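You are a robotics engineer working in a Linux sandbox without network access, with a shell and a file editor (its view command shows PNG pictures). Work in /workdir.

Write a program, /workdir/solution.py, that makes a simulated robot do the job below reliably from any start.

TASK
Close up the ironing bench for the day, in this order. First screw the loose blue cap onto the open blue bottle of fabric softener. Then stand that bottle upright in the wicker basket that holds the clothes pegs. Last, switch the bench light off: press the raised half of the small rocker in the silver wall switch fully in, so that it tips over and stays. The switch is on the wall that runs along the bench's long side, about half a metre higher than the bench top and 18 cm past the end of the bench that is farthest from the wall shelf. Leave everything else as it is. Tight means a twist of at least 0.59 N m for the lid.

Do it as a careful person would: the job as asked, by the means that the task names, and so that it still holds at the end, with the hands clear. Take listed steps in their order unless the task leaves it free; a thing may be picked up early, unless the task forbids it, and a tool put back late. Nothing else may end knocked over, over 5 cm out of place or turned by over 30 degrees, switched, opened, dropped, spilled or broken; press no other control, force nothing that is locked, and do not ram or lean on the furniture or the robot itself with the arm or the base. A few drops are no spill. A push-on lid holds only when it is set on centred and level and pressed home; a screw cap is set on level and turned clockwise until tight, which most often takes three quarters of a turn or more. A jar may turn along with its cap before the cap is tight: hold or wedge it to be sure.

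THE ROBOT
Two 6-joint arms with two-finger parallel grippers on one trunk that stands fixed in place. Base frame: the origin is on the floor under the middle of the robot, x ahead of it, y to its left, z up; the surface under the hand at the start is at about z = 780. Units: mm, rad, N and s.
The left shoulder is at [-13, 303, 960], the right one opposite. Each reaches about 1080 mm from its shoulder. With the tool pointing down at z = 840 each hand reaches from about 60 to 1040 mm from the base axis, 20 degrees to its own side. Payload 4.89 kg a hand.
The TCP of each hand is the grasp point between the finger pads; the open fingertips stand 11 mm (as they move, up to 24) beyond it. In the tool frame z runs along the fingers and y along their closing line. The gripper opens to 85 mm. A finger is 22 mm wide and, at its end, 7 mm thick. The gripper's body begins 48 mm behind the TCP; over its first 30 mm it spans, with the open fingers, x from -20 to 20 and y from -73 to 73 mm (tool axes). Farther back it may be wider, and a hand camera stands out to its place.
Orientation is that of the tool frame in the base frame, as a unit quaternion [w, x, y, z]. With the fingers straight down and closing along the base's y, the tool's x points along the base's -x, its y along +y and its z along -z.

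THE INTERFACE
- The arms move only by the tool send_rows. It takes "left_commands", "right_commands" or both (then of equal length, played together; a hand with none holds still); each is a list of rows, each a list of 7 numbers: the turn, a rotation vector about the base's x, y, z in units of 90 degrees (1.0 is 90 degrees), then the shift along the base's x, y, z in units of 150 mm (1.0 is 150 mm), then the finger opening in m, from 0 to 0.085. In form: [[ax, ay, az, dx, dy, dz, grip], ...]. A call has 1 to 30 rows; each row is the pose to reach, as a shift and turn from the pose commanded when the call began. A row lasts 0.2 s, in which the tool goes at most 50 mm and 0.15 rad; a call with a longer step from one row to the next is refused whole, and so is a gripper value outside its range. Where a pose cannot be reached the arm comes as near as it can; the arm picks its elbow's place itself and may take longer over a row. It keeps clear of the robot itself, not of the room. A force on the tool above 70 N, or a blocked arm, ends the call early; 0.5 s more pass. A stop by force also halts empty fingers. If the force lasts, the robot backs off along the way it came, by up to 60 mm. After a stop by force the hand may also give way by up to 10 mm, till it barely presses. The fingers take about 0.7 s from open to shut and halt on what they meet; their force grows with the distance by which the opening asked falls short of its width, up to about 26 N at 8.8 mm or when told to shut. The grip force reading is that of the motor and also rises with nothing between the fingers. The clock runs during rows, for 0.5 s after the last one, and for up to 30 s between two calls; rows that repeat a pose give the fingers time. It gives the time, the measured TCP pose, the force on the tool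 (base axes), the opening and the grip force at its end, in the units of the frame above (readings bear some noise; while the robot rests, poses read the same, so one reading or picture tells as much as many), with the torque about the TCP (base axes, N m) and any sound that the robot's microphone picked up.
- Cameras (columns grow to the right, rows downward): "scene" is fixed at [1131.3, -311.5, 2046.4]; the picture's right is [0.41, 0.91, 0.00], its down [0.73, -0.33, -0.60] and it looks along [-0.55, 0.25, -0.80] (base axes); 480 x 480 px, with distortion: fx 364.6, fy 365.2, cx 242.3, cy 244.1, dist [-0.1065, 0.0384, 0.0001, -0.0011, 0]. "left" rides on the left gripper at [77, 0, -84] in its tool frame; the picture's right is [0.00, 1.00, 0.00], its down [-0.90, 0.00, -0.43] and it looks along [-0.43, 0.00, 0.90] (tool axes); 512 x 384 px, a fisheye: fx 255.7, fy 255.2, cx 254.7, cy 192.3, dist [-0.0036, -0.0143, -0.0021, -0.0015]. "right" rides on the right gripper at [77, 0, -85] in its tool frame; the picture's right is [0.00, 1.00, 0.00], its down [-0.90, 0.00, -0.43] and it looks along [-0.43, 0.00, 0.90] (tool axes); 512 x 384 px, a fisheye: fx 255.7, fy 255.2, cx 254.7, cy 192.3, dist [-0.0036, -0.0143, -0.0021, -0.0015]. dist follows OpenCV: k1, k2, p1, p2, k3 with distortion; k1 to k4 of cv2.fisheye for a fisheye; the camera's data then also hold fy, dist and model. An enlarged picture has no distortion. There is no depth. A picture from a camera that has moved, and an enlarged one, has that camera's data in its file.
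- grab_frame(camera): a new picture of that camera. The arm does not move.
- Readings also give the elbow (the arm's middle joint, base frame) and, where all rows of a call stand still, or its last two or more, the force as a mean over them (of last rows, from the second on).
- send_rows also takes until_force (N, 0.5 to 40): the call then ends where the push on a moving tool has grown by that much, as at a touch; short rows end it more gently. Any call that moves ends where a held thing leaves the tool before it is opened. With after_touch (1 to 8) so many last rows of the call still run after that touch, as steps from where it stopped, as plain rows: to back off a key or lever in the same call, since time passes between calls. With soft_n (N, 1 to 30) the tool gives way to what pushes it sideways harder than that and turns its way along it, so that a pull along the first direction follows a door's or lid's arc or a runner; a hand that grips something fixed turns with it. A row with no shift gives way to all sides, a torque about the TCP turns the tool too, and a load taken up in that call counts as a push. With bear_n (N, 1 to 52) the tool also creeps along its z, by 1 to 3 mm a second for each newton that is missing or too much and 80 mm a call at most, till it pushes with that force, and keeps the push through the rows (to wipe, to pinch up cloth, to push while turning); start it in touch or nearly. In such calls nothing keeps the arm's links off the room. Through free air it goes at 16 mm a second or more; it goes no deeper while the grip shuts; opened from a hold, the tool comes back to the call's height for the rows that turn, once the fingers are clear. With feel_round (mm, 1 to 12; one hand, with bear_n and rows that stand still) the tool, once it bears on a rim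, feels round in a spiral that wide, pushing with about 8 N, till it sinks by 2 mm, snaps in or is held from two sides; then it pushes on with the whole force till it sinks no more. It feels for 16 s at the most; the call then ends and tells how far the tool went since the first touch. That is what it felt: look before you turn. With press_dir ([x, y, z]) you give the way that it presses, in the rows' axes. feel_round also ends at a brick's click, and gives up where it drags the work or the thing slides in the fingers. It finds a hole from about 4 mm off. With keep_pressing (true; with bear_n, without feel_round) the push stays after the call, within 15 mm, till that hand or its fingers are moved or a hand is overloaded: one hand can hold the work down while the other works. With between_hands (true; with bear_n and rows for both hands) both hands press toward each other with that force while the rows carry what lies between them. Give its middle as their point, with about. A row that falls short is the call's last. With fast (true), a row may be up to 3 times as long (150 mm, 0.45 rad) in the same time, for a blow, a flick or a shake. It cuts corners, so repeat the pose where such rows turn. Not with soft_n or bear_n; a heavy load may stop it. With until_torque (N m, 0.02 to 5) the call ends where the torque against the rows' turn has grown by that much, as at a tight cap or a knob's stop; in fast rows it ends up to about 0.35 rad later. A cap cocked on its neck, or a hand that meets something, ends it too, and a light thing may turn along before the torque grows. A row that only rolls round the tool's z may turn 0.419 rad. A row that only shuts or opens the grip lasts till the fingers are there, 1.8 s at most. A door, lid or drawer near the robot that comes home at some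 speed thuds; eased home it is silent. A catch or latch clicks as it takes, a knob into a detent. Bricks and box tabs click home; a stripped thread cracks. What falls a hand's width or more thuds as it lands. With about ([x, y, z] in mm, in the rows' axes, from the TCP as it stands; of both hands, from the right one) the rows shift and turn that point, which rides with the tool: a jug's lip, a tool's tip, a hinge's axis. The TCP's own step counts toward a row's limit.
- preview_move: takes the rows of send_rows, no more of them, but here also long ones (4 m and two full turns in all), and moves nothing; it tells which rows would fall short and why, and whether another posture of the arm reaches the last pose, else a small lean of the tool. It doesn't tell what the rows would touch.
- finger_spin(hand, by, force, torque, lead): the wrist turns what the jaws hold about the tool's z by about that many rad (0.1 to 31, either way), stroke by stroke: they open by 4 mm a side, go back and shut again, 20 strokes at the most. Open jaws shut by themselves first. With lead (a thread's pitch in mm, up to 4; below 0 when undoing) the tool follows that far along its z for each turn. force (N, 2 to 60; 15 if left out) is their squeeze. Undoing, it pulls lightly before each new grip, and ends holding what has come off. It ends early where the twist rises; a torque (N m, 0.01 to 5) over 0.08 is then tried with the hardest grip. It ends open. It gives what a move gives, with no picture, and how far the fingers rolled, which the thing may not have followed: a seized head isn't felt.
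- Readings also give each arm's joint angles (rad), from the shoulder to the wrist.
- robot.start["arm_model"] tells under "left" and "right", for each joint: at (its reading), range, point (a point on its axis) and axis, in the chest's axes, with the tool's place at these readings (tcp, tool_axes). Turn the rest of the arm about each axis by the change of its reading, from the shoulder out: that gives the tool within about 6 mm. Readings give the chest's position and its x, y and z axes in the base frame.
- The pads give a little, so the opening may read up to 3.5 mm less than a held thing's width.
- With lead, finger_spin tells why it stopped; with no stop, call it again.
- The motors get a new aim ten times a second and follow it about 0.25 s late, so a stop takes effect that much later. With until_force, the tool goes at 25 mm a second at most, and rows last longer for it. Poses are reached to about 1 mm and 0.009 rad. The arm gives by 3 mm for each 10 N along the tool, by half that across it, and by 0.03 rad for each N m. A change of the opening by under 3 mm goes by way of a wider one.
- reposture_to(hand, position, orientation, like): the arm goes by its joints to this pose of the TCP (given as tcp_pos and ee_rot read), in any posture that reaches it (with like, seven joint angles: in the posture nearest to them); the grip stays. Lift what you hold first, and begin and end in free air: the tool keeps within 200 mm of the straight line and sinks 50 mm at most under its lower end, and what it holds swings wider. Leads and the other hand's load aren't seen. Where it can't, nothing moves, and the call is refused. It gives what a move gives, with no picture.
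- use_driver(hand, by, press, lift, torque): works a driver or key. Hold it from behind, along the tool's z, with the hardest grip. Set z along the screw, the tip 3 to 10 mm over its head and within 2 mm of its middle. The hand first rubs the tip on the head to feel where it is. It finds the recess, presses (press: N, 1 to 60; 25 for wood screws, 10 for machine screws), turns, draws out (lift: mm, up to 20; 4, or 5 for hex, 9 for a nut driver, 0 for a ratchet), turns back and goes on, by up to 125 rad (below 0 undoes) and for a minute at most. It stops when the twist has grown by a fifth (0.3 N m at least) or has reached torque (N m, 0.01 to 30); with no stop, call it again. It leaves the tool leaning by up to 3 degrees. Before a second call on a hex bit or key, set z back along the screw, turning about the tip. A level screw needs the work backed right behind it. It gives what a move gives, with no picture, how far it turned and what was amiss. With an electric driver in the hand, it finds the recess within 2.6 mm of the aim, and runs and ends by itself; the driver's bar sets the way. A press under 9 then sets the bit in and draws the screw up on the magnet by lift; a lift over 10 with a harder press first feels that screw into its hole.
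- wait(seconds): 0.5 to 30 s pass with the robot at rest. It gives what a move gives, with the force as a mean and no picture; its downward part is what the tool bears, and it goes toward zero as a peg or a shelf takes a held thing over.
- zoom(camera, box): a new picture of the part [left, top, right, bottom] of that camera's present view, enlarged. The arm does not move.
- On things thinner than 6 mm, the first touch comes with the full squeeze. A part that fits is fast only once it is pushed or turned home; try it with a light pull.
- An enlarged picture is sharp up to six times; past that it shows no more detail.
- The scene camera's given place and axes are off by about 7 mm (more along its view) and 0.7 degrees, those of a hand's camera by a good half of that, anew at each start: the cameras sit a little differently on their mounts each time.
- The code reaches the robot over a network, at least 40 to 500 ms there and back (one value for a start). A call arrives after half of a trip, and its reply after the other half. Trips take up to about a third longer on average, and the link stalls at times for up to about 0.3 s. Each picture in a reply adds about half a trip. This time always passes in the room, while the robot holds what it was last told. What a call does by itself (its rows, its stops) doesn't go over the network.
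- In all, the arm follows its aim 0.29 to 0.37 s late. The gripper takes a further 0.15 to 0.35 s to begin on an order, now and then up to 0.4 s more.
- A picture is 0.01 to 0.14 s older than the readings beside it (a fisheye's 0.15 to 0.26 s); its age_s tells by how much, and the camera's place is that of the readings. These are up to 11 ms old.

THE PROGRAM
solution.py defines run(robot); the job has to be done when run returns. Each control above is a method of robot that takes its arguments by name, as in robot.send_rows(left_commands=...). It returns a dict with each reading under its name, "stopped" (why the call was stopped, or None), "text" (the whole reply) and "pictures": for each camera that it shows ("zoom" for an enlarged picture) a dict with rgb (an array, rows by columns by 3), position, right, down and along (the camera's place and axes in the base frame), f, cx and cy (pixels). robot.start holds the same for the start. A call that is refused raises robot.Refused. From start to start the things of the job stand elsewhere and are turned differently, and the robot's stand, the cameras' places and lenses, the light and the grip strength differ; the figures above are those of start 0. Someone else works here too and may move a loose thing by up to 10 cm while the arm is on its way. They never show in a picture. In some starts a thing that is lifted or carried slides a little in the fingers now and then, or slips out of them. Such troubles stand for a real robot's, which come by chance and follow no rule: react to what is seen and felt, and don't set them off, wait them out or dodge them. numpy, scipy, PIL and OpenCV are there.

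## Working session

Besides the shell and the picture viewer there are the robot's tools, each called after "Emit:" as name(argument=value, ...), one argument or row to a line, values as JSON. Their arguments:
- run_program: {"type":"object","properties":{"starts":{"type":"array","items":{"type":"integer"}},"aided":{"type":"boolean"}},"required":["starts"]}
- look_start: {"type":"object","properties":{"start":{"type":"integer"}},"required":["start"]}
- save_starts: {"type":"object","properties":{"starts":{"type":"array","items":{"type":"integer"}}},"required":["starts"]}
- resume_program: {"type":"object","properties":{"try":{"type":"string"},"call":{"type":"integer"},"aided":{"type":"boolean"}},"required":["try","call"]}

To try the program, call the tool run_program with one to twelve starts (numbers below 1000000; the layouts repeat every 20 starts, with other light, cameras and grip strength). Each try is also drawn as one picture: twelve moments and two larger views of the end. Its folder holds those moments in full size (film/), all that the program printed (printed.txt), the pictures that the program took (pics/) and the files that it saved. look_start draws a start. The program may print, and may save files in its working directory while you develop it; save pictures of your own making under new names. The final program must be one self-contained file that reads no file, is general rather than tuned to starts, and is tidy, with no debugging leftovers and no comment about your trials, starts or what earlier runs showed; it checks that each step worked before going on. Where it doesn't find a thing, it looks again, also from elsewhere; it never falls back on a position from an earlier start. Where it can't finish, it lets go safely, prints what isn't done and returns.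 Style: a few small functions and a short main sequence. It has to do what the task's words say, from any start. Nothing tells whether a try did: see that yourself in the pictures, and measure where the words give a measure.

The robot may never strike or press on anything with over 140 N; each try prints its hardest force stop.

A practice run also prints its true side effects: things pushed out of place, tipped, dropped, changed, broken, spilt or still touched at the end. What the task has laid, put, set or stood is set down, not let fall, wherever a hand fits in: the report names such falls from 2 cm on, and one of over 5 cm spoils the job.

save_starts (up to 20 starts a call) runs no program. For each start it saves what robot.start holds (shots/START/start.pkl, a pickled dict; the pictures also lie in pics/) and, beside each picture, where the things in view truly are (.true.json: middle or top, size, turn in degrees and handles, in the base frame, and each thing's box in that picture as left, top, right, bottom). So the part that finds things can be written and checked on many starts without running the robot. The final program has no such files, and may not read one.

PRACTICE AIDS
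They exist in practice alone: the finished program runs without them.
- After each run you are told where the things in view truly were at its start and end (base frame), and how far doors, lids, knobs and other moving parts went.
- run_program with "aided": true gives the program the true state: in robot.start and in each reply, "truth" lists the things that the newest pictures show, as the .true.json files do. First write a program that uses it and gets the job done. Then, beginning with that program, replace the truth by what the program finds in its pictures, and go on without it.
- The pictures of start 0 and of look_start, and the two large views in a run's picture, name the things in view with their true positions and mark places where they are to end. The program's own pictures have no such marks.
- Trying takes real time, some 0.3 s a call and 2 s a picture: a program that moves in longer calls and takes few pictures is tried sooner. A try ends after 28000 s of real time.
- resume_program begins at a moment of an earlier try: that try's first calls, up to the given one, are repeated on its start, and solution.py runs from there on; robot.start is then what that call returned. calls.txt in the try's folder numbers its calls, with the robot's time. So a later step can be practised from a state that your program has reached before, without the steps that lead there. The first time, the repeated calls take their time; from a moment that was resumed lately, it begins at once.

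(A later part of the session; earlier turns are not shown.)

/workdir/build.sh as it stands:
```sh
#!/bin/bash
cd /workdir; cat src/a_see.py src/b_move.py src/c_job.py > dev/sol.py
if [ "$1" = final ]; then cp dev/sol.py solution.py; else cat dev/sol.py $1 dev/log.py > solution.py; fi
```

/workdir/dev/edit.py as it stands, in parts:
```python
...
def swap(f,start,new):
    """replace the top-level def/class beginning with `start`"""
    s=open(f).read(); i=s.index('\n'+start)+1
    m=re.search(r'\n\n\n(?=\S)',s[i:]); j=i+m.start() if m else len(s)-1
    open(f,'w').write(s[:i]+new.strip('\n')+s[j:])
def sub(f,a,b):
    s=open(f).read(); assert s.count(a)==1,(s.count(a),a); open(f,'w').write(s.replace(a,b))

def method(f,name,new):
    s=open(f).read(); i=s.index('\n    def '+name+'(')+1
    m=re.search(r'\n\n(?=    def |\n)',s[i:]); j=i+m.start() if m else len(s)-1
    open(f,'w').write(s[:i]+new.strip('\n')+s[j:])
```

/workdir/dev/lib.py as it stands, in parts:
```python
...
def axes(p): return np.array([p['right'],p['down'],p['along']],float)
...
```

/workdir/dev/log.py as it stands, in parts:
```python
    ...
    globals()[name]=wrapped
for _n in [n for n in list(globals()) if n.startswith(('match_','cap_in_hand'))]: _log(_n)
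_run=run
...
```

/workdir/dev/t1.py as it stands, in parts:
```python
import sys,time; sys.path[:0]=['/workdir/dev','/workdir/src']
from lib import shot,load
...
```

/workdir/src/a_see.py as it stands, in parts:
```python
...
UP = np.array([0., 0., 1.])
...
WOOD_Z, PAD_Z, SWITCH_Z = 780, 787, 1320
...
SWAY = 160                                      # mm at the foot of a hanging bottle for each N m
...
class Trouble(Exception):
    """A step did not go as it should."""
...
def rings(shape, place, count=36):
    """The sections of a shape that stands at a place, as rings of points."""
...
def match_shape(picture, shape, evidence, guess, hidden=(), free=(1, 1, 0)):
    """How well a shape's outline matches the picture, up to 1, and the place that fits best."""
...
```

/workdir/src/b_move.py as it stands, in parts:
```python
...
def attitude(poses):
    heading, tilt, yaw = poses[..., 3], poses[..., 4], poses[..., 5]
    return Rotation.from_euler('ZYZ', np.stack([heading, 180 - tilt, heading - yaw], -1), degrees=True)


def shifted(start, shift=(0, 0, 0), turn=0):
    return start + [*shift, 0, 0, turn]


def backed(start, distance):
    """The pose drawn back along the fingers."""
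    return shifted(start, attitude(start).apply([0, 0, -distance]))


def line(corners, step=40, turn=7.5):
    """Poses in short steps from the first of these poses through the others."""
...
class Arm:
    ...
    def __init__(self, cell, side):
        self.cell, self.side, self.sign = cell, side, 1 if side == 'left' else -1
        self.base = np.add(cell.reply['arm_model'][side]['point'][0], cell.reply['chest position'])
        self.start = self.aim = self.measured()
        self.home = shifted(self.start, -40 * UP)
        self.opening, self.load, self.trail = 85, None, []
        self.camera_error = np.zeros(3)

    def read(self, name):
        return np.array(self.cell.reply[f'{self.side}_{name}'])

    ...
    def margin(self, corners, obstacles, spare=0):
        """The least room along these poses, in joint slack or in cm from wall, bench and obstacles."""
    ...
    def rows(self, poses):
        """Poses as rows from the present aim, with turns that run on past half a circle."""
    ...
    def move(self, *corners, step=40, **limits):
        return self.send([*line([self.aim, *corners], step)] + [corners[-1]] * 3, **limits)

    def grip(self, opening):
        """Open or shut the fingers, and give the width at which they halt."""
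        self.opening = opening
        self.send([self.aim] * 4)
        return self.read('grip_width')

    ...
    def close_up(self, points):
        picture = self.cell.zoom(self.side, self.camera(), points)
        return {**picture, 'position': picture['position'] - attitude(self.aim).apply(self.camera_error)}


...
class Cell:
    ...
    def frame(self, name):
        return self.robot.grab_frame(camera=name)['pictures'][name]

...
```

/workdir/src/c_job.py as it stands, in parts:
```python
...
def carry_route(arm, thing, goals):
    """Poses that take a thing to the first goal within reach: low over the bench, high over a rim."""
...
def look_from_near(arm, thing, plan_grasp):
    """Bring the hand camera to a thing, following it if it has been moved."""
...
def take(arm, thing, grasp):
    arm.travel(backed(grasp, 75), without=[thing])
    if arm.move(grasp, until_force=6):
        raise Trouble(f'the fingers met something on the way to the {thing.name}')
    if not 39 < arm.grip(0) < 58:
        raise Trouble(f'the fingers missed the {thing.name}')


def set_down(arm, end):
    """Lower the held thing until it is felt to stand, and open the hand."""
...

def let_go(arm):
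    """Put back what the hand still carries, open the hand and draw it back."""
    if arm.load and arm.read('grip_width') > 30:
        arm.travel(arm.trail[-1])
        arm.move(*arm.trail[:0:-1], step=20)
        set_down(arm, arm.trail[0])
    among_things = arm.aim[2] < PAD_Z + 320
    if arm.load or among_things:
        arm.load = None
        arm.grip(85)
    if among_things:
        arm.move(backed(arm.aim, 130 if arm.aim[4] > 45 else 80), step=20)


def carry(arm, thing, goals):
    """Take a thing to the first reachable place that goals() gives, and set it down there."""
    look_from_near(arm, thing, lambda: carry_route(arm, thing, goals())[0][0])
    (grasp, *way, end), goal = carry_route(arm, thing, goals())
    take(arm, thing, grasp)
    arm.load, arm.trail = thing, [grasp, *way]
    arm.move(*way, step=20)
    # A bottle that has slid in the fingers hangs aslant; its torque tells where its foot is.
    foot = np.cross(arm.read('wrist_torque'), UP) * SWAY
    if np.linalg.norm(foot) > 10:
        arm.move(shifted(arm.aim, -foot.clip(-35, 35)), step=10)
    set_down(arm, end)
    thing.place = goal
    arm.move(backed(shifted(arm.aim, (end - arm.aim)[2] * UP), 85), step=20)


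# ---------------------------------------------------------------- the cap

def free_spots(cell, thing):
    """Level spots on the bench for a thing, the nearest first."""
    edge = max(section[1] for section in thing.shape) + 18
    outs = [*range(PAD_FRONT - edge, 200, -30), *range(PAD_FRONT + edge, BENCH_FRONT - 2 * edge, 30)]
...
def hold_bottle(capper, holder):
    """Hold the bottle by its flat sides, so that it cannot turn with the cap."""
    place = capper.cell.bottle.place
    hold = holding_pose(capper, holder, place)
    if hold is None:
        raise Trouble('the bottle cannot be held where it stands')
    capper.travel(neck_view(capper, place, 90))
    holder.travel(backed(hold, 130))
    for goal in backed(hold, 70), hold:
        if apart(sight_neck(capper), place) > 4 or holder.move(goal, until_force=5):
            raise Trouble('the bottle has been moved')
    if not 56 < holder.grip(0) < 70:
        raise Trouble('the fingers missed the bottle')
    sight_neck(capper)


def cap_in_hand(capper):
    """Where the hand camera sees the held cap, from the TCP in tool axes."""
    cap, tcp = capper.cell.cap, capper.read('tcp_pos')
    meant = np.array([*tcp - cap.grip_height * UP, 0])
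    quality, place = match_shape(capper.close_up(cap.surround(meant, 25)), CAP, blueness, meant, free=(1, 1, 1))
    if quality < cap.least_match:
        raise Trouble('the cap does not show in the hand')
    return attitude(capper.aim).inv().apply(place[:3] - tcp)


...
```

```bash
cd /workdir; grep -A40 "cap is tight" runs/017_start25/log.txt | cut -c1-250 | grep -v TRUE | head -20; grep -B12 -A6 "fell short" runs/017_start25/log.txt | cut -c1-400; echo; grep -A14 "cap is tight" runs/017_start34/log.txt | cut -c1-500; echo; grep -A75 "cap is tight" runs/017_start32/log.txt | cut -c1-250 | tail -58
```

```text
>>> The cap is tight: 0.90 N m.
69 140.1 clear_hands>let_go>grip r [742.5, -368.4, 1047.4] F [-0.2, 0.1, 1.6] T [0.02, 0.01, 0.02] w 84.7 0.1 q6 105
70 142.4 clear_hands>let_go>move r [741.8, -367.7, 1127.0] F [1.2, 0.4, 0.0] T [0.0, -0.01, 0.02] w 84.7 0.0 q6 105
71 144.6 clear_hands>let_go>grip l [721.0, -357.8, 946.0] F [0.0, 1.1, 1.3] T [0.0, -0.02, 0.0] w 85.3 0.2 q6 12
72 147.4 clear_hands>let_go>move l [617.5, -315.6, 1011.5] F [-0.3, -0.2, 0.8] T [0.0, 0.01, 0.0] w 85.3 0.0 q6 15
74 152.4 clear_hands>park>travel>move r [322.1, -218.0, 1385.6] F [0.2, -1.0, 0.9] T [0.01, 0.02, -0.01] w 84.7 0.0 q6 12
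>>> While clearing the hands: the left arm finds no clear way.
75 stand_in_basket>find>frame grab_frame {'camera': 'scene'}
76 stand_in_basket>find>zoom zoom {'camera': 'scene', 'box': [158, 313, 233, 410]}
       match_shape 0.80 [ 725.  -369.1  787.   -23. ] 0.1s
78 157.5 stand_in_basket>sight_basket>travel>move r [750.6, -150.1, 1191.9] F [0.7, -0.7, 0.3] T [0.0, -0.02, -0.03] w 84.7 0.0 q6 -11
79 stand_in_basket>sight_basket>close_up>zoom zoom {'camera': 'right', 'box': [145, 40, 365, 249]}
       match_shape 0.61 [ 815.1 -131.1  787.   -52. ] 0.1s
81 161.0 stand_in_basket>carry>look_from_near>travel>move r [701.9, -367.5, 1112.1] F [0.1, 0.1, -0.7] T [0.0, -0.04, -0.03] w 84.7 0.0 q6 -1
82 stand_in_basket>carry>look_from_near>close_up>zoom zoom {'camera': 'right', 'box': [110, 28, 401, 283]}
       match_shape 0.78 [ 747.3 -367.6  787.   -20. ] 0.1s
84 163.4 stand_in_basket>carry>look_from_near>travel>move r [722.9, -364.9, 1111.9] F [0.2, 0.2, -0.2] T [0.04, -0.01, -0.06] w 84.7 0.0 q6 -1
85 stand_in_basket>carry>look_from_near>close_up>zoom zoom {'camera': 'right', 'box': [110, 28, 398, 285]}
       match_shape 0.79 [ 747.  -367.6  787.   158.8] 0.1s
87 166.0 stand_in_basket>carry>take>travel>move r [727.5, -365.7, 1096.9] F [-0.5, -0.1, 0.2] T [0.0, -0.02, 0.01] w 84.7 0.0 q6 -1
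92 185.2 stand_in_basket>carry>set_down>grip r [815.4, -129.9, 1078.2] F [-0.3, -0.6, 0.0] T [0.01, 0.0, 0.01] w 84.8 0.1 q6 3
      TRUE fabric softener [813.0, -137.0, 936.0] 168.0 0
      TRUE lid [813.0, -137.0, 1054.0] -120.0 0
93 187.3 stand_in_basket>carry>move r [793.0, -134.1, 1124.3] F [0.4, 0.7, 0.4] T [0.03, 0.03, 0.02] w 84.8 0.1 q6 3
94 stand_in_basket>close_up>zoom zoom {'camera': 'right', 'box': [105, 27, 404, 288]}
       match_shape 0.84 [ 815.3 -136.9  805.   169.4] 0.1s
96 190.4 stand_in_basket>sight_basket>travel>move r [749.3, -157.1, 1189.0] F [-0.4, 0.4, 0.4] T [0.01, -0.02, -0.04] w 84.8 0.1 q6 -10
97 stand_in_basket>sight_basket>close_up>zoom zoom {'camera': 'right', 'box': [148, 52, 367, 257]}
       match_shape 0.64 [ 815.6 -131.6  787.   -52.4] 0.1s
>>> The bottle stands in the basket.
98 192.5 clear_hands>let_go>grip l [617.6, -315.7, 1011.5] F [-0.5, -0.1, -0.6] T [0.02, -0.04, -0.05] w 85.3 0.1 q6 15
99 194.4 clear_hands>let_go>move l [560.2, -290.9, 1047.3] F [0.5, 0.4, 0.0] T [0.01, -0.04, 0.01] w 85.3 0.0 q6 16 left hand out of reach, approached as far as the arm can: row 5 (row 5: the arm would meet the other arm; short by 21.0 mm and 0.0 rad)
>>> While clearing the hands: the left arm fell short.
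101 198.6 clear_hands>park>travel>move r [323.6, -217.8, 1384.0] F [-0.4, 0.5, -0.4] T [0.01, -0.01, -0.01] w 84.8 0.2 q6 14
103 203.4 clear_hands>park>travel>move l [427.3, 56.1, 1356.3] F [0.1, 0.1, 1.1] T [0.0, -0.02, -0.01] w 85.3 0.0 q6 29
104 switch_light_off>light_is_off>frame grab_frame {'camera': 'scene'}
105 206.3 switch_light_off>grip l [427.5, 56.0, 1356.2] F [-0.7, 0.4, -0.1] T [0.06, -0.03, -0.02] w 0.0 29.4 q6 29
107 210.1 switch_light_off>sight_switch>travel>move l [613.7, 212.9, 1316.5] F [0.1, -0.5, 0.1] T [0.0, -0.02, 0.0] w 0.0 29.5 q6 18
108 switch_light_off>sight_switch>close_up>zoom zoom {'camera': 'left', 'box': [352, 129, 500, 337]}

>>> The cap is tight: 0.87 N m.
46 80.5 clear_hands>let_go>grip r [662.9, -335.9, 1042.2] F [-0.1, -0.1, -1.1] T [-0.01, 0.03, -0.03] w 84.9 0.1 q6 103
      TRUE fabric softener [662.0, -335.0, 919.0] 5.0 0
      TRUE lid [662.0, -336.0, 1036.0] -131.0 0
47 82.7 clear_hands>let_go>move r [662.8, -333.3, 1121.1] F [-0.4, -0.6, 0.3] T [0.01, 0.01, 0.02] w 84.9 0.1 q6 105
48 84.8 clear_hands>let_go>grip l [638.5, -337.6, 953.5] F [-0.5, 0.3, 0.2] T [-0.03, 0.02, 0.01] w 85.5 0.1 q6 48
      TRUE fabric softener [662.0, -334.0, 918.0] 5.0 0
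      TRUE lid [662.0, -334.0, 1036.0] -131.0 0
49 87.6 clear_hands>let_go>move l [539.3, -348.2, 1037.2] F [-0.5, 0.0, 0.2] T [-0.04, 0.01, 0.03] w 85.5 0.1 q6 55
51 92.2 clear_hands>park>travel>move r [321.7, -216.4, 1386.9] F [-0.6, 0.5, 0.5] T [0.04, 0.0, 0.02] w 84.9 0.1 q6 13
>>> While clearing the hands: the left arm finds no clear way.
52 stand_in_basket>find>frame grab_frame {'camera': 'scene'}
53 stand_in_basket>find>zoom zoom {'camera': 'scene', 'box': [200, 291, 271, 383]}
       match_shape 0.76 [ 650.  -338.1  787.   182.2] 0.1s
>>> Trouble: the right arm finds no clear way.

      TRUE fabric softener [671.0, 66.0, 912.0] 7.0 0
      TRUE lid [671.0, 66.0, 1029.0] -112.0 0
78 172.0 clear_hands>let_go>move l [672.0, 63.0, 1118.6] F [-0.2, 1.3, 0.6] T [0.01, -0.02, 0.03] w 84.9 0.0 q6 -101
79 174.4 clear_hands>let_go>grip r [643.7, 62.6, 942.5] F [-0.4, 0.5, 0.1] T [-0.03, 0.0, 0.03] w 85.1 0.1 q6 16
      TRUE fabric softener [670.0, 67.0, 911.0] 7.0 0
      TRUE lid [670.0, 67.0, 1029.0] -112.0 0
80 177.5 clear_hands>let_go>move r [534.1, 46.8, 1007.9] F [0.4, 0.6, -1.0] T [-0.02, -0.01, -0.01] w 85.1 0.1 q6 20
82 182.9 clear_hands>park>travel>move l [323.2, 346.7, 1386.5] F [0.3, 0.0, 0.2] T [-0.02, -0.04, -0.01] w 84.9 0.0 q6 -12
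84 186.9 clear_hands>park>travel>move r [512.1, -282.0, 1191.1] F [-0.2, 0.7, -0.1] T [0.0, 0.01, -0.02] w 85.1 0.0 q6 1
85 stand_in_basket>find>frame grab_frame {'camera': 'scene'}
86 stand_in_basket>find>zoom zoom {'camera': 'scene', 'box': [201, 278, 280, 392]}
       match_shape 0.76 [665.   67.5 780.    3.8] 0.1s
88 192.6 stand_in_basket>sight_basket>travel>move l [763.9, 455.5, 1188.4] F [0.2, -0.9, 0.3] T [0.02, 0.0, 0.01] w 84.9 0.0 q6 -9
89 stand_in_basket>sight_basket>close_up>zoom zoom {'camera': 'left', 'box': [139, 27, 367, 249]}
       match_shape 0.73 [802.5 458.  787.   -0.8] 0.1s
91 197.5 stand_in_basket>carry>look_from_near>travel>move l [739.8, 40.3, 1107.8] F [-0.1, 0.0, 0.3] T [0.01, 0.02, -0.03] w 84.9 0.1 q6 2
92 stand_in_basket>carry>look_from_near>close_up>zoom zoom {'camera': 'left', 'box': [111, 0, 411, 221]}
       match_shape 0.90 [671.   66.5 780.   10.6] 0.1s
94 200.6 stand_in_basket>carry>take>travel>move l [672.4, 64.2, 1091.2] F [-0.4, -0.4, -1.1] T [0.01, 0.0, -0.02] w 84.9 0.1 q6 2
95 205.2 stand_in_basket>carry>take>move l [673.1, 65.0, 1017.6] F [1.3, -0.4, -0.4] T [0.01, 0.02, 0.01] w 84.9 0.1 q6 1
96 207.9 stand_in_basket>carry>take>grip l [673.2, 65.3, 1017.7] F [0.5, 0.5, 0.0] T [-0.01, -0.01, -0.03] w 49.5 28.4 q6 1
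      TRUE fabric softener [670.0, 67.0, 912.0] 7.0 0
      TRUE lid [670.0, 66.0, 1029.0] -112.0 0
97 214.9 stand_in_basket>carry>move l [802.8, 458.3, 1155.4] F [-0.1, 0.1, -7.1] T [0.18, 0.07, 0.01] w 50.3 28.6 q6 14
      TRUE fabric softener [809.0, 437.0, 1011.0] 49.0 10
      TRUE wicker basket [808.0, 483.0, 832.0] -178.0 0
      TRUE lid [801.0, 455.0, 1126.0] -70.0 10
98 216.6 stand_in_basket>carry>move l [802.7, 458.4, 1155.3] F [0.4, 0.7, -6.9] T [0.2, 0.09, 0.0] w 50.3 29.1 q6 14
99 219.0 stand_in_basket>carry>move l [788.7, 490.2, 1155.3] F [-0.1, 0.5, -6.9] T [0.19, 0.1, 0.0] w 50.3 28.7 q6 12
      TRUE fabric softener [795.0, 469.0, 1010.0] 49.0 10
      TRUE lid [787.0, 487.0, 1126.0] -70.0 10
100 223.2 stand_in_basket>carry>set_down>move l [788.1, 490.7, 1084.0] F [0.0, 0.6, -4.5] T [0.36, 0.03, 0.0] w 50.3 28.4 q6 12 stopped in row 3 (left hand): the force on the tool changed by as much as was asked; the commanded pose now lies on the ro
      TRUE fabric softener [794.0, 471.0, 938.0] 49.0 9
      TRUE lid [786.0, 488.0, 1054.0] -70.0 9
101 225.7 stand_in_basket>carry>set_down>grip l [788.5, 489.3, 1084.2] F [-0.3, 0.0, 0.4] T [-0.02, -0.01, -0.01] w 84.5 0.1 q6 11
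      TRUE fabric softener [802.0, 455.0, 936.0] 45.0 0
      TRUE lid [802.0, 455.0, 1053.0] -73.0 0
102 228.0 stand_in_basket>carry>move l [789.1, 490.9, 1127.1] F [-0.3, -0.8, -0.5] T [0.01, 0.0, 0.0] w 84.5 0.0 q6 11
103 stand_in_basket>close_up>zoom zoom {'camera': 'left', 'box': [69, 37, 349, 300]}
       match_shape 0.78 [802.  454.5 805.   41.2] 0.1s
105 231.4 stand_in_basket>sight_basket>travel>move l [763.1, 455.8, 1190.0] F [-0.2, 0.0, -0.2] T [0.02, -0.02, 0.0] w 84.5 0.1 q6 -11
106 stand_in_basket>sight_basket>close_up>zoom zoom {'camera': 'left', 'box': [140, 28, 368, 249]}
       match_shape 0.78 [806.8 481.8 787.    1.4] 0.1s
>>> The bottle stands in the basket.
108 236.6 clear_hands>park>travel>move l [322.9, 346.5, 1385.6] F [0.2, 1.4, -0.7] T [0.01, 0.0, 0.0] w 84.5 0.0 q6 -14
109 switch_light_off>light_is_off>frame grab_frame {'camera': 'scene'}
110 240.0 switch_light_off>grip l [323.0, 346.5, 1385.5] F [0.0, 0.0, 0.2] T [0.01, -0.01, 0.02] w 0.0 21.8 q6 -14
112 247.1 switch_light_off>sight_switch>travel>move l [168.6, 509.6, 1374.6] F [0.1, 0.1, 0.2] T [-0.01, -0.01, 0.03] w 0.0 21.7 q6 118
113 switch_light_off>sight_switch>close_up>zoom zoom {'camera': 'left', 'box': [36, 96, 192, 309]}
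115 251.0 switch_light_off>sight_switch>travel>move l [222.6, 506.0, 1330.6] F [-0.1, -0.1, -0.1] T [-0.01, -0.03, 0.03] w 0.0 22.7 q6 161
116 switch_light_off>sight_switch>close_up>zoom zoom {'camera': 'left', 'box': [54, 94, 179, 322]}
       match_switch [ 177.3  666.5 1342.2] 1 241.89 1.3s
118 258.8 switch_light_off>press>travel>move l [180.2, 605.0, 1366.4] F [-0.8, -0.3, 0.1] T [-0.02, 0.01, 0.03] w 0.0 21.7 q6 54
119 263.3 switch_light_off>press>move l [182.4, 640.6, 1366.3] F [0.9, -3.5, -0.3] T [-0.02, 0.02, 0.01] w 0.0 22.2 q6 46 heard: click stopped in row 18 (left hand): the force on the tool changed by as much as was asked; the commanded pose now lies o
120 265.5 switch_light_off>press>move l [181.4, 608.1, 1368.9] F [-0.2, -0.1, 0.0] T [0.0, 0.0, 0.04] w 0.0 21.5 q6 53
122 271.9 switch_light_off>park>travel>move l [322.5, 349.2, 1387.1] F [-0.4, -0.6, -0.9] T [-0.01, -0.04, 0.01] w 0.0 21.8 q6 -14
123 switch_light_off>light_is_off>frame grab_frame {'camera': 'scene'}
>>> The light is off.
```

```bash
cd /workdir; cat > /tmp/ed.py <<'E'
import sys; sys.path.insert(0,'/workdir/dev')
from edit import *
A,B,C='src/a_see.py','src/b_move.py','src/c_job.py'
sub(B,"self.opening, self.load, self.trail = 85, None, []","self.opening, self.engaged, self.load, self.trail = 85, False, None, []")
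method(B,'travel','''
    def detours(self, goal):
        """Lists of poses by way of which a goal might be reached: plain ones first, then random ones."""
        start, end = (shifted(p, UP * max(0, 1140 - p[2])) for p in (self.aim, goal))
        outs = [[], [start]] + [[backed(self.aim, distance)] for distance in (100, 200)]
        ins = [[], [end], [backed(goal, 100)]]
        for middle, first, last in product([[], [self.home]], outs, ins):
            yield [*first, *middle, *last]
        chance = np.random.default_rng(0)
        for _, first, last in product(range(150), outs[:2], ins[:2]):
            between = self.aim + chance.random(6) * (goal - self.aim)
            yield [*first, shifted(between, chance.normal(0, 90, 3)), *last]

    def travel(self, goal, without=()):
        """Go to a pose through free air, by the first way that is clear."""
        obstacles = self.cell.obstacles(self, without)
        needed = np.clip(self.margin([self.aim], obstacles) - .1, -2, 0)
        for detour in self.detours(goal):
            poses = line([self.aim, *detour, goal], 50, 20)
            if self.margin(poses, obstacles) > needed:
                spread = poses[np.unique(np.linspace(0, len(poses) - 1, 30).astype(int))]
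                if 'would fall short' not in self.cell.robot.preview_move(**self.rows(spread))['text']:
                    return self.move(*detour, goal)
        raise Trouble(f'the {self.side} arm finds no clear way')
''')
sub(C,"""    arm.travel(backed(grasp, 75), without=[thing])
""","""    arm.travel(backed(grasp, 75), without=[thing])
    arm.engaged = True
""")
sub(C,"""    holder.travel(backed(hold, 130))
""","""    holder.travel(backed(hold, 130))
    holder.engaged = True
""")
swap(C,'def let_go','''
def let_go(arm):
    """Put back what the hand still carries, open the hand and draw it back."""
    if arm.load and arm.read('grip_width') > 30:
        arm.travel(arm.trail[-1])
        arm.move(*arm.trail[:0:-1], step=20)
        set_down(arm, arm.trail[0])
    if arm.engaged:
        arm.engaged, arm.load = False, None
        arm.grip(85)
        if arm.aim[2] < PAD_Z + 320:
            arm.move(backed(arm.aim, 130 if arm.aim[4] > 45 else 80), step=20)


def in_hand(arm, thing, free):
    """Where the hand camera sees the held thing's foot, from the TCP."""
    tcp = arm.read('tcp_pos')
    picture = arm.close_up(rings([(z, 45, 45, 2) for z in (-30, 30)], np.array([*tcp, 0]), 8))
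    quality, place = match_shape(picture, thing.shape, thing.evidence, tcp - thing.grip_height * UP, free=free)
    if quality < thing.least_match:
        raise Trouble(f'the {thing.name} does not show in the hand')
    return place[:3] - tcp
''')
swap(C,'def carry(','''
def carry(arm, thing, goals):
    """Take a thing to the first reachable place that goals() gives, and set it down there."""
    look_from_near(arm, thing, lambda: carry_route(arm, thing, goals())[0][0])
    route, goal = carry_route(arm, thing, goals())
    take(arm, thing, route[0])
    as_taken = in_hand(arm, thing, UP)
    arm.load, arm.trail, slide = thing, route[:2], np.zeros(3)
    for stage in range(2, len(route) - 1):
        arm.move(shifted(route[stage - 1], -slide), shifted(route[stage], -slide), step=20)
        # A bottle that has slid in the fingers may hang aslant; its torque tells where its foot is.
        slide, sway = in_hand(arm, thing, UP) - as_taken, np.cross(arm.read('wrist_torque'), UP) * SWAY
        arm.trail = [shifted(corner, -slide) for corner in route[:stage + 1]]
        if stage < len(route) - 2 and max(-slide[2], np.linalg.norm(sway)) > 25:
            raise Trouble(f'the {thing.name} has slid too far in the fingers')
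    if np.linalg.norm(sway) > 10:
        arm.move(shifted(arm.aim, -sway.clip(-35, 35)), step=10)
    set_down(arm, shifted(route[-1], -slide))
    arm.move(backed(np.array([*arm.aim[:2], *route[-1][2:]]), 85), step=20)
    arm.engaged, thing.place = False, goal
''')
swap(C,'def cap_in_hand','''
def cap_in_hand(capper):
    """The held cap's place in tool axes."""
    return attitude(capper.aim).inv().apply(in_hand(capper, capper.cell.cap, (1, 1, 1)))
''')
s=open('dev/log.py').read()
s=s.replace("'cap_in_hand'","'in_hand'"); open('dev/log.py','w').write(s)
E
python3 /tmp/ed.py
cat > dev/x1.py <<'E'

_in_hand=in_hand
def in_hand(arm,thing,free):
    if thing.name=='bottle': arm.cell.frame(arm.side)
    return _in_hand(arm,thing,free)
E
./build.sh dev/x1.py
```

```text
(no output)
```

Emit:
run_program(
  starts=[32,34,25,18,36,37],
  aided=true,
)

```text
start 32: the program ran to its end; ended at 370 s after 177 calls; force stops 0; side effects: none; picture: runs/018_start32/film.png
truly, at the start (base frame, mm): fabric softener middle [926.0, 197.0, 918.0], turned -46.0 degrees; wicker basket middle [804.0, 459.0, 832.0], turned 180.0 degrees; bench light switch rocker middle [180.0, 665.0, 1343.0], turned to 7.0 degrees (shut -7.0, open 7.0)
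truly, at the end (base frame, mm): fabric softener middle [804.0, 460.0, 936.0], turned 47.0 degrees; wicker basket middle [804.0, 459.0, 832.0], turned 180.0 degrees; bench light switch rocker middle [180.0, 665.0, 1343.0], turned to -7.0 degrees (shut -7.0, open 7.0)
truly, parts that move: bench light switch rocker turns from -7 (shut) to 7 (open) degrees: 7 at the start, -7 to 7 on the way, -7 at the end
The cap is tight: 0.82 N m.
Trouble: the bottle has slid too far in the fingers.
The bottle stands in the basket.
The light is off.

start 34: the program ran to its end; ended at 171 s after 103 calls; force stops 0; side effects: none; picture: runs/018_start34/film.png
truly, at the start (base frame, mm): fabric softener middle [662.0, -334.0, 918.0], turned 5.0 degrees; wicker basket middle [833.0, -202.0, 832.0], turned -29.0 degrees; bench light switch rocker middle [633.0, 378.0, 1343.0], turned to 7.0 degrees (shut -7.0, open 7.0)
truly, at the end (base frame, mm): fabric softener middle [827.0, -206.0, 936.0], turned 18.0 degrees; wicker basket middle [833.0, -202.0, 832.0], turned -29.0 degrees; bench light switch rocker middle [633.0, 378.0, 1343.0], turned to -7.0 degrees (shut -7.0, open 7.0)
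truly, parts that move: bench light switch rocker turns from -7 (shut) to 7 (open) degrees: 7 at the start, -7 to 7 on the way, -7 at the end
The cap is tight: 0.85 N m.
The bottle stands in the basket.
The light is off.

start 25: the program ran to its end; ended at 483 s after 252 calls; force stops 0; side effects: fabric softener tipped; spilled 363 ml or g; something was spilt; picture: runs/018_start25/film.png
truly, at the start (base frame, mm): fabric softener middle [840.0, -489.0, 918.0], turned -154.0 degrees; wicker basket middle [817.0, -133.0, 832.0], turned 128.0 degrees; bench light switch rocker middle [633.0, 378.0, 1343.0], turned to 7.0 degrees (shut -7.0, open 7.0)
truly, at the end (base frame, mm): fabric softener middle [763.0, -327.0, 820.0], turned -159.0 degrees; wicker basket middle [817.0, -133.0, 832.0], turned 128.0 degrees; bench light switch rocker middle [633.0, 378.0, 1343.0], turned to 7.0 degrees (shut -7.0, open 7.0)
truly, parts that move: bench light switch rocker turns from -7 (shut) to 7 (open) degrees: 7 at the start, 7 to 7 on the way, 7 at the end
Trouble: stopped in row 9 (right hand): the held thing left the tool; the commanded pose is now the measured one.
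Trouble: the fingers missed the bottle.
Trouble: the fingers missed the bottle.
Trouble: the fingers missed the bottle.
Trouble: the fingers missed the bottle.
Trouble: the fingers missed the bottle.
Not done: screw cap on
Not done: stand in basket
Not done: switch light off

start 18: the program ran to its end; ended at 215 s after 126 calls; force stops 0; side effects: none; picture: runs/018_start18/film.png
truly, at the start (base frame, mm): fabric softener middle [781.0, -398.0, 918.0], turned 17.0 degrees; wicker basket middle [953.0, -200.0, 832.0], turned -78.0 degrees; bench light switch rocker middle [633.0, 378.0, 1343.0], turned to 7.0 degrees (shut -7.0, open 7.0)
truly, at the end (base frame, mm): fabric softener middle [950.0, -204.0, 936.0], turned -23.0 degrees; wicker basket middle [953.0, -200.0, 832.0], turned -78.0 degrees; bench light switch rocker middle [633.0, 378.0, 1343.0], turned to -7.0 degrees (shut -7.0, open 7.0)
truly, parts that move: bench light switch rocker turns from -7 (shut) to 7 (open) degrees: 7 at the start, -7 to 7 on the way, -7 at the end
The cap is tight: 0.90 N m.
The bottle stands in the basket.
The light is off.

start 36: the program ran to its end; ended at 207 s after 127 calls; force stops 0; side effects: none; picture: runs/018_start36/film.png
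truly, at the start (base frame, mm): fabric softener middle [701.0, -258.0, 918.0], turned -135.0 degrees; wicker basket middle [943.0, -189.0, 832.0], turned -21.0 degrees; bench light switch rocker middle [633.0, 378.0, 1343.0], turned to 7.0 degrees (shut -7.0, open 7.0)
truly, at the end (base frame, mm): fabric softener middle [941.0, -191.0, 936.0], turned -87.0 degrees; wicker basket middle [943.0, -189.0, 832.0], turned -21.0 degrees; bench light switch rocker middle [633.0, 378.0, 1343.0], turned to -7.0 degrees (shut -7.0, open 7.0)
truly, parts that move: bench light switch rocker turns from -7 (shut) to 7 (open) degrees: 7 at the start, -7 to 7 on the way, -7 at the end
The cap is tight: 0.86 N m.
The bottle stands in the basket.
The light is off.

start 37: the program ran to its end; ended at 180 s after 118 calls; force stops 0; side effects: none; picture: runs/018_start37/film.png
truly, at the start (base frame, mm): fabric softener middle [714.0, -313.0, 918.0], turned 137.0 degrees; wicker basket middle [859.0, -127.0, 832.0], turned -98.0 degrees; bench light switch rocker middle [668.0, 342.0, 1343.0], turned to 7.0 degrees (shut -7.0, open 7.0)
truly, at the end (base frame, mm): fabric softener middle [861.0, -129.0, 936.0], turned 121.0 degrees; wicker basket middle [859.0, -127.0, 832.0], turned -98.0 degrees; bench light switch rocker middle [668.0, 342.0, 1343.0], turned to -7.0 degrees (shut -7.0, open 7.0)
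truly, parts that move: bench light switch rocker turns from -7 (shut) to 7 (open) degrees: 7 at the start, -7 to 7 on the way, -7 at the end
The cap is tight: 0.83 N m.
The bottle stands in the basket.
The light is off.
```

```bash
cd /workdir; head -50 runs/018_start25/log.txt | cut -c1-220; echo; grep -A30 "carry>take>grip" runs/017_start25/log.txt | head -16 | cut -c1-200
```

```text
       match_bench 0.31 <<run_path>.Bench object at 0x7fb726756b70> 1.5s
1 find>frame grab_frame {'camera': 'scene'}
      TRUE fabric softener [840.0, -489.0, 918.0] -154.0 0
      TRUE wicker basket [817.0, -133.0, 832.0] 128.0 0
2 find>zoom zoom {'camera': 'scene', 'box': [140, 359, 220, 455]}
       match_shape 0.67 [ 823.1 -492.2  787.   202.6] 0.1s
3 find>frame grab_frame {'camera': 'scene'}
4 find>zoom zoom {'camera': 'scene', 'box': [207, 292, 331, 415]}
       match_shape 0.70 [ 799.3 -133.6  787.   129. ] 0.1s
5 find>frame grab_frame {'camera': 'scene'}
6 find>zoom zoom {'camera': 'scene', 'box': [128, 376, 177, 427]}
       match_shape 0.88 [ 703.2 -553.8  780.     0. ] 0.0s
8 9.0 ready_bottle>carry>look_from_near>travel>move r [844.4, -417.8, 1119.8] F [-0.8, 0.4, -0.5] T [0.01, -0.01, 0.0] w 85.0 0.1 q6 -84
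      TRUE lid [721.0, -552.0, 798.0] 45.0 0
9 ready_bottle>carry>look_from_near>close_up>zoom zoom {'camera': 'right', 'box': [119, 0, 389, 210]}
       match_shape 0.85 [ 836.6 -487.7  787.    28. ] 0.1s
11 16.2 ready_bottle>carry>take>travel>move r [836.9, -488.3, 1106.8] F [-0.6, 0.2, 0.2] T [0.01, 0.02, -0.03] w 85.0 0.0 q6 90
12 20.7 ready_bottle>carry>take>move r [835.9, -487.5, 1031.2] F [0.0, 0.1, 0.9] T [0.0, 0.02, 0.0] w 85.0 0.1 q6 90
13 23.0 ready_bottle>carry>take>grip r [836.3, -487.8, 1032.2] F [1.3, 0.2, 2.3] T [0.03, 0.0, -0.01] w 44.1 40.0 q6 90
      TRUE fabric softener [838.0, -488.0, 919.0] -154.0 1
14 ready_bottle>carry>in_hand>frame grab_frame {'camera': 'right'}
15 ready_bottle>carry>in_hand>in_hand>close_up>zoom zoom {'camera': 'right', 'box': [133, 153, 377, 370]}
       match_shape 0.56 [ 836.3 -487.8  790.   195. ] 0.0s
       in_hand 0.00 0.00 -242.25 0.1s
16 26.4 ready_bottle>carry>move r [777.1, -420.2, 1065.3] F [0.5, -0.7, -0.1] T [0.06, 0.05, 0.02] w 0.1 28.7 q6 127 stopped in row 9 (right hand): the held thing left the tool; the commanded pose is now the measured one
      TRUE fabric softener [777.0, -355.0, 874.0] -161.0 63
>>> Trouble: stopped in row 9 (right hand): the held thing left the tool; the commanded pose is now the measured one.
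17 28.9 clear_hands>let_go>grip r [777.3, -419.6, 1066.6] F [0.5, -1.2, 0.3] T [0.0, 0.0, 0.02] w 85.1 0.1 q6 127
      TRUE fabric softener [763.0, -327.0, 820.0] -159.0 90
18 31.4 clear_hands>let_go>move r [779.7, -419.2, 1145.9] F [-0.2, 0.2, 0.5] T [-0.02, -0.01, 0.04] w 85.1 0.2 q6 127
20 36.9 clear_hands>park>travel>move r [322.6, -216.2, 1386.1] F [0.1, -0.4, 0.1] T [0.02, 0.02, -0.01] w 85.1 0.1 q6 14
22 39.1 clear_hands>park>travel>move l [380.6, 76.7, 1385.4] F [0.3, 0.1, 0.6] T [-0.01, -0.02, 0.0] w 85.2 0.0 q6 30
23 find>frame grab_frame {'camera': 'scene'}
24 find>zoom zoom {'camera': 'scene', 'box': [187, 316, 260, 409]}
       match_shape 0.49 [ 760.8 -310.9  787.   109. ] 0.1s
25 find>frame grab_frame {'camera': 'scene'}
26 find>zoom zoom {'camera': 'scene', 'box': [209, 292, 333, 415]}
       match_shape 0.82 [ 800.6 -132.9  787.   -51.6] 0.1s
27 find>frame grab_frame {'camera': 'scene'}
28 find>zoom zoom {'camera': 'scene', 'box': [171, 374, 220, 426]}
       match_shape 0.40 [ 783.9 -433.   787.     0. ] 0.0s
29 find>frame grab_frame {'camera': 'right'}
30 find>zoom zoom {'camera': 'right', 'box': [130, 210, 179, 258]}
       match_shape 0.82 [ 724.3 -545.5  780.     0. ] 0.0s
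32 47.1 ready_bottle>travel>move r [758.6, -388.8, 1124.2] F [0.7, 0.7, -0.1] T [-0.01, -0.01, 0.01] w 85.1 0.0 q6 83
33 ready_bottle>sight_neck>close_up>zoom zoom {'camera': 'right', 'box': [176, 4, 331, 154]}
       match_shape 0.53 [ 759.3 -304.1  787.   126.2] 0.1s
       match_mouth 0.2505363 [ 756.  -298.9  787.   126.2] 0.0s
35 54.4 ready_bottle>travel>move r [761.5, -226.8, 1123.5] F [0.1, 0.5, -0.2] T [0.0, -0.02, 0.02] w 85.1 0.1 q6 -84
36 ready_bottle>sight_neck>close_up>zoom zoom {'camera': 'right', 'box': [176, 6, 332, 155]}

13 23.6 ready_bottle>carry>take>grip r [836.4, -487.6, 1032.3] F [1.4, 0.1, 2.5] T [0.01, -0.02, -0.01] w 44.1 39.9 q6 90
      TRUE fabric softener [838.0, -488.0, 919.0] -154.0 1
14 27.1 ready_bottle>carry>move r [741.7, -377.2, 1067.0] F [-0.2, -0.4, -6.6] T [0.06, -0.02, 0.02] w 42.8 39.6 q6 150
      TRUE fabric softener [741.0, -378.0, 951.0] 157.0 1
15 29.1 ready_bottle>carry>move r [744.5, -367.8, 1067.5] F [0.8, 0.2, -6.1] T [-0.02, 0.0, 0.04] w 42.8 40.1 q6 151
      TRUE fabric softener [744.0, -368.0, 952.0] 157.0 0
16 31.7 ready_bottle>carry>set_down>move r [745.0, -367.5, 1038.0] F [-0.1, 0.1, -6.6] T [-0.01, -0.01, -0.01] w 42.8 39.7 q6 151
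      TRUE fabric softener [744.0, -368.0, 923.0] 157.0 0
17 33.4 ready_bottle>carry>set_down>move r [744.0, -367.4, 1034.4] F [-0.4, 0.1, -5.1] T [-0.04, -0.05, 0.0] w 42.8 39.3 q6 151 stopped in row 5 (right hand): the force on the tool changed by as much 
      TRUE fabric softener [744.0, -368.0, 919.0] 157.0 0
18 35.7 ready_bottle>carry>set_down>grip r [743.2, -367.6, 1034.1] F [0.5, -0.3, 0.4] T [0.03, 0.0, -0.02] w 85.3 0.0 q6 151
      TRUE fabric softener [744.0, -367.0, 918.0] 157.0 0
19 38.2 ready_bottle>carry>move r [743.2, -366.8, 1116.8] F [0.5, 0.4, 0.1] T [0.0, 0.0, 0.01] w 85.3 0.2 q6 151
21 41.8 ready_bottle>travel>move r [728.1, -453.5, 1121.1] F [0.0, -0.4, -0.4] T [0.0, 0.03, 0.04] w 85.3 0.0 q6 83
22 ready_bottle>sight_neck>close_up>zoom zoom {'camera': 'right', 'box': [177, 3, 334, 154]}
       match_shape 0.81 [ 747.1 -369.   787.   -22.8] 0.1s
```

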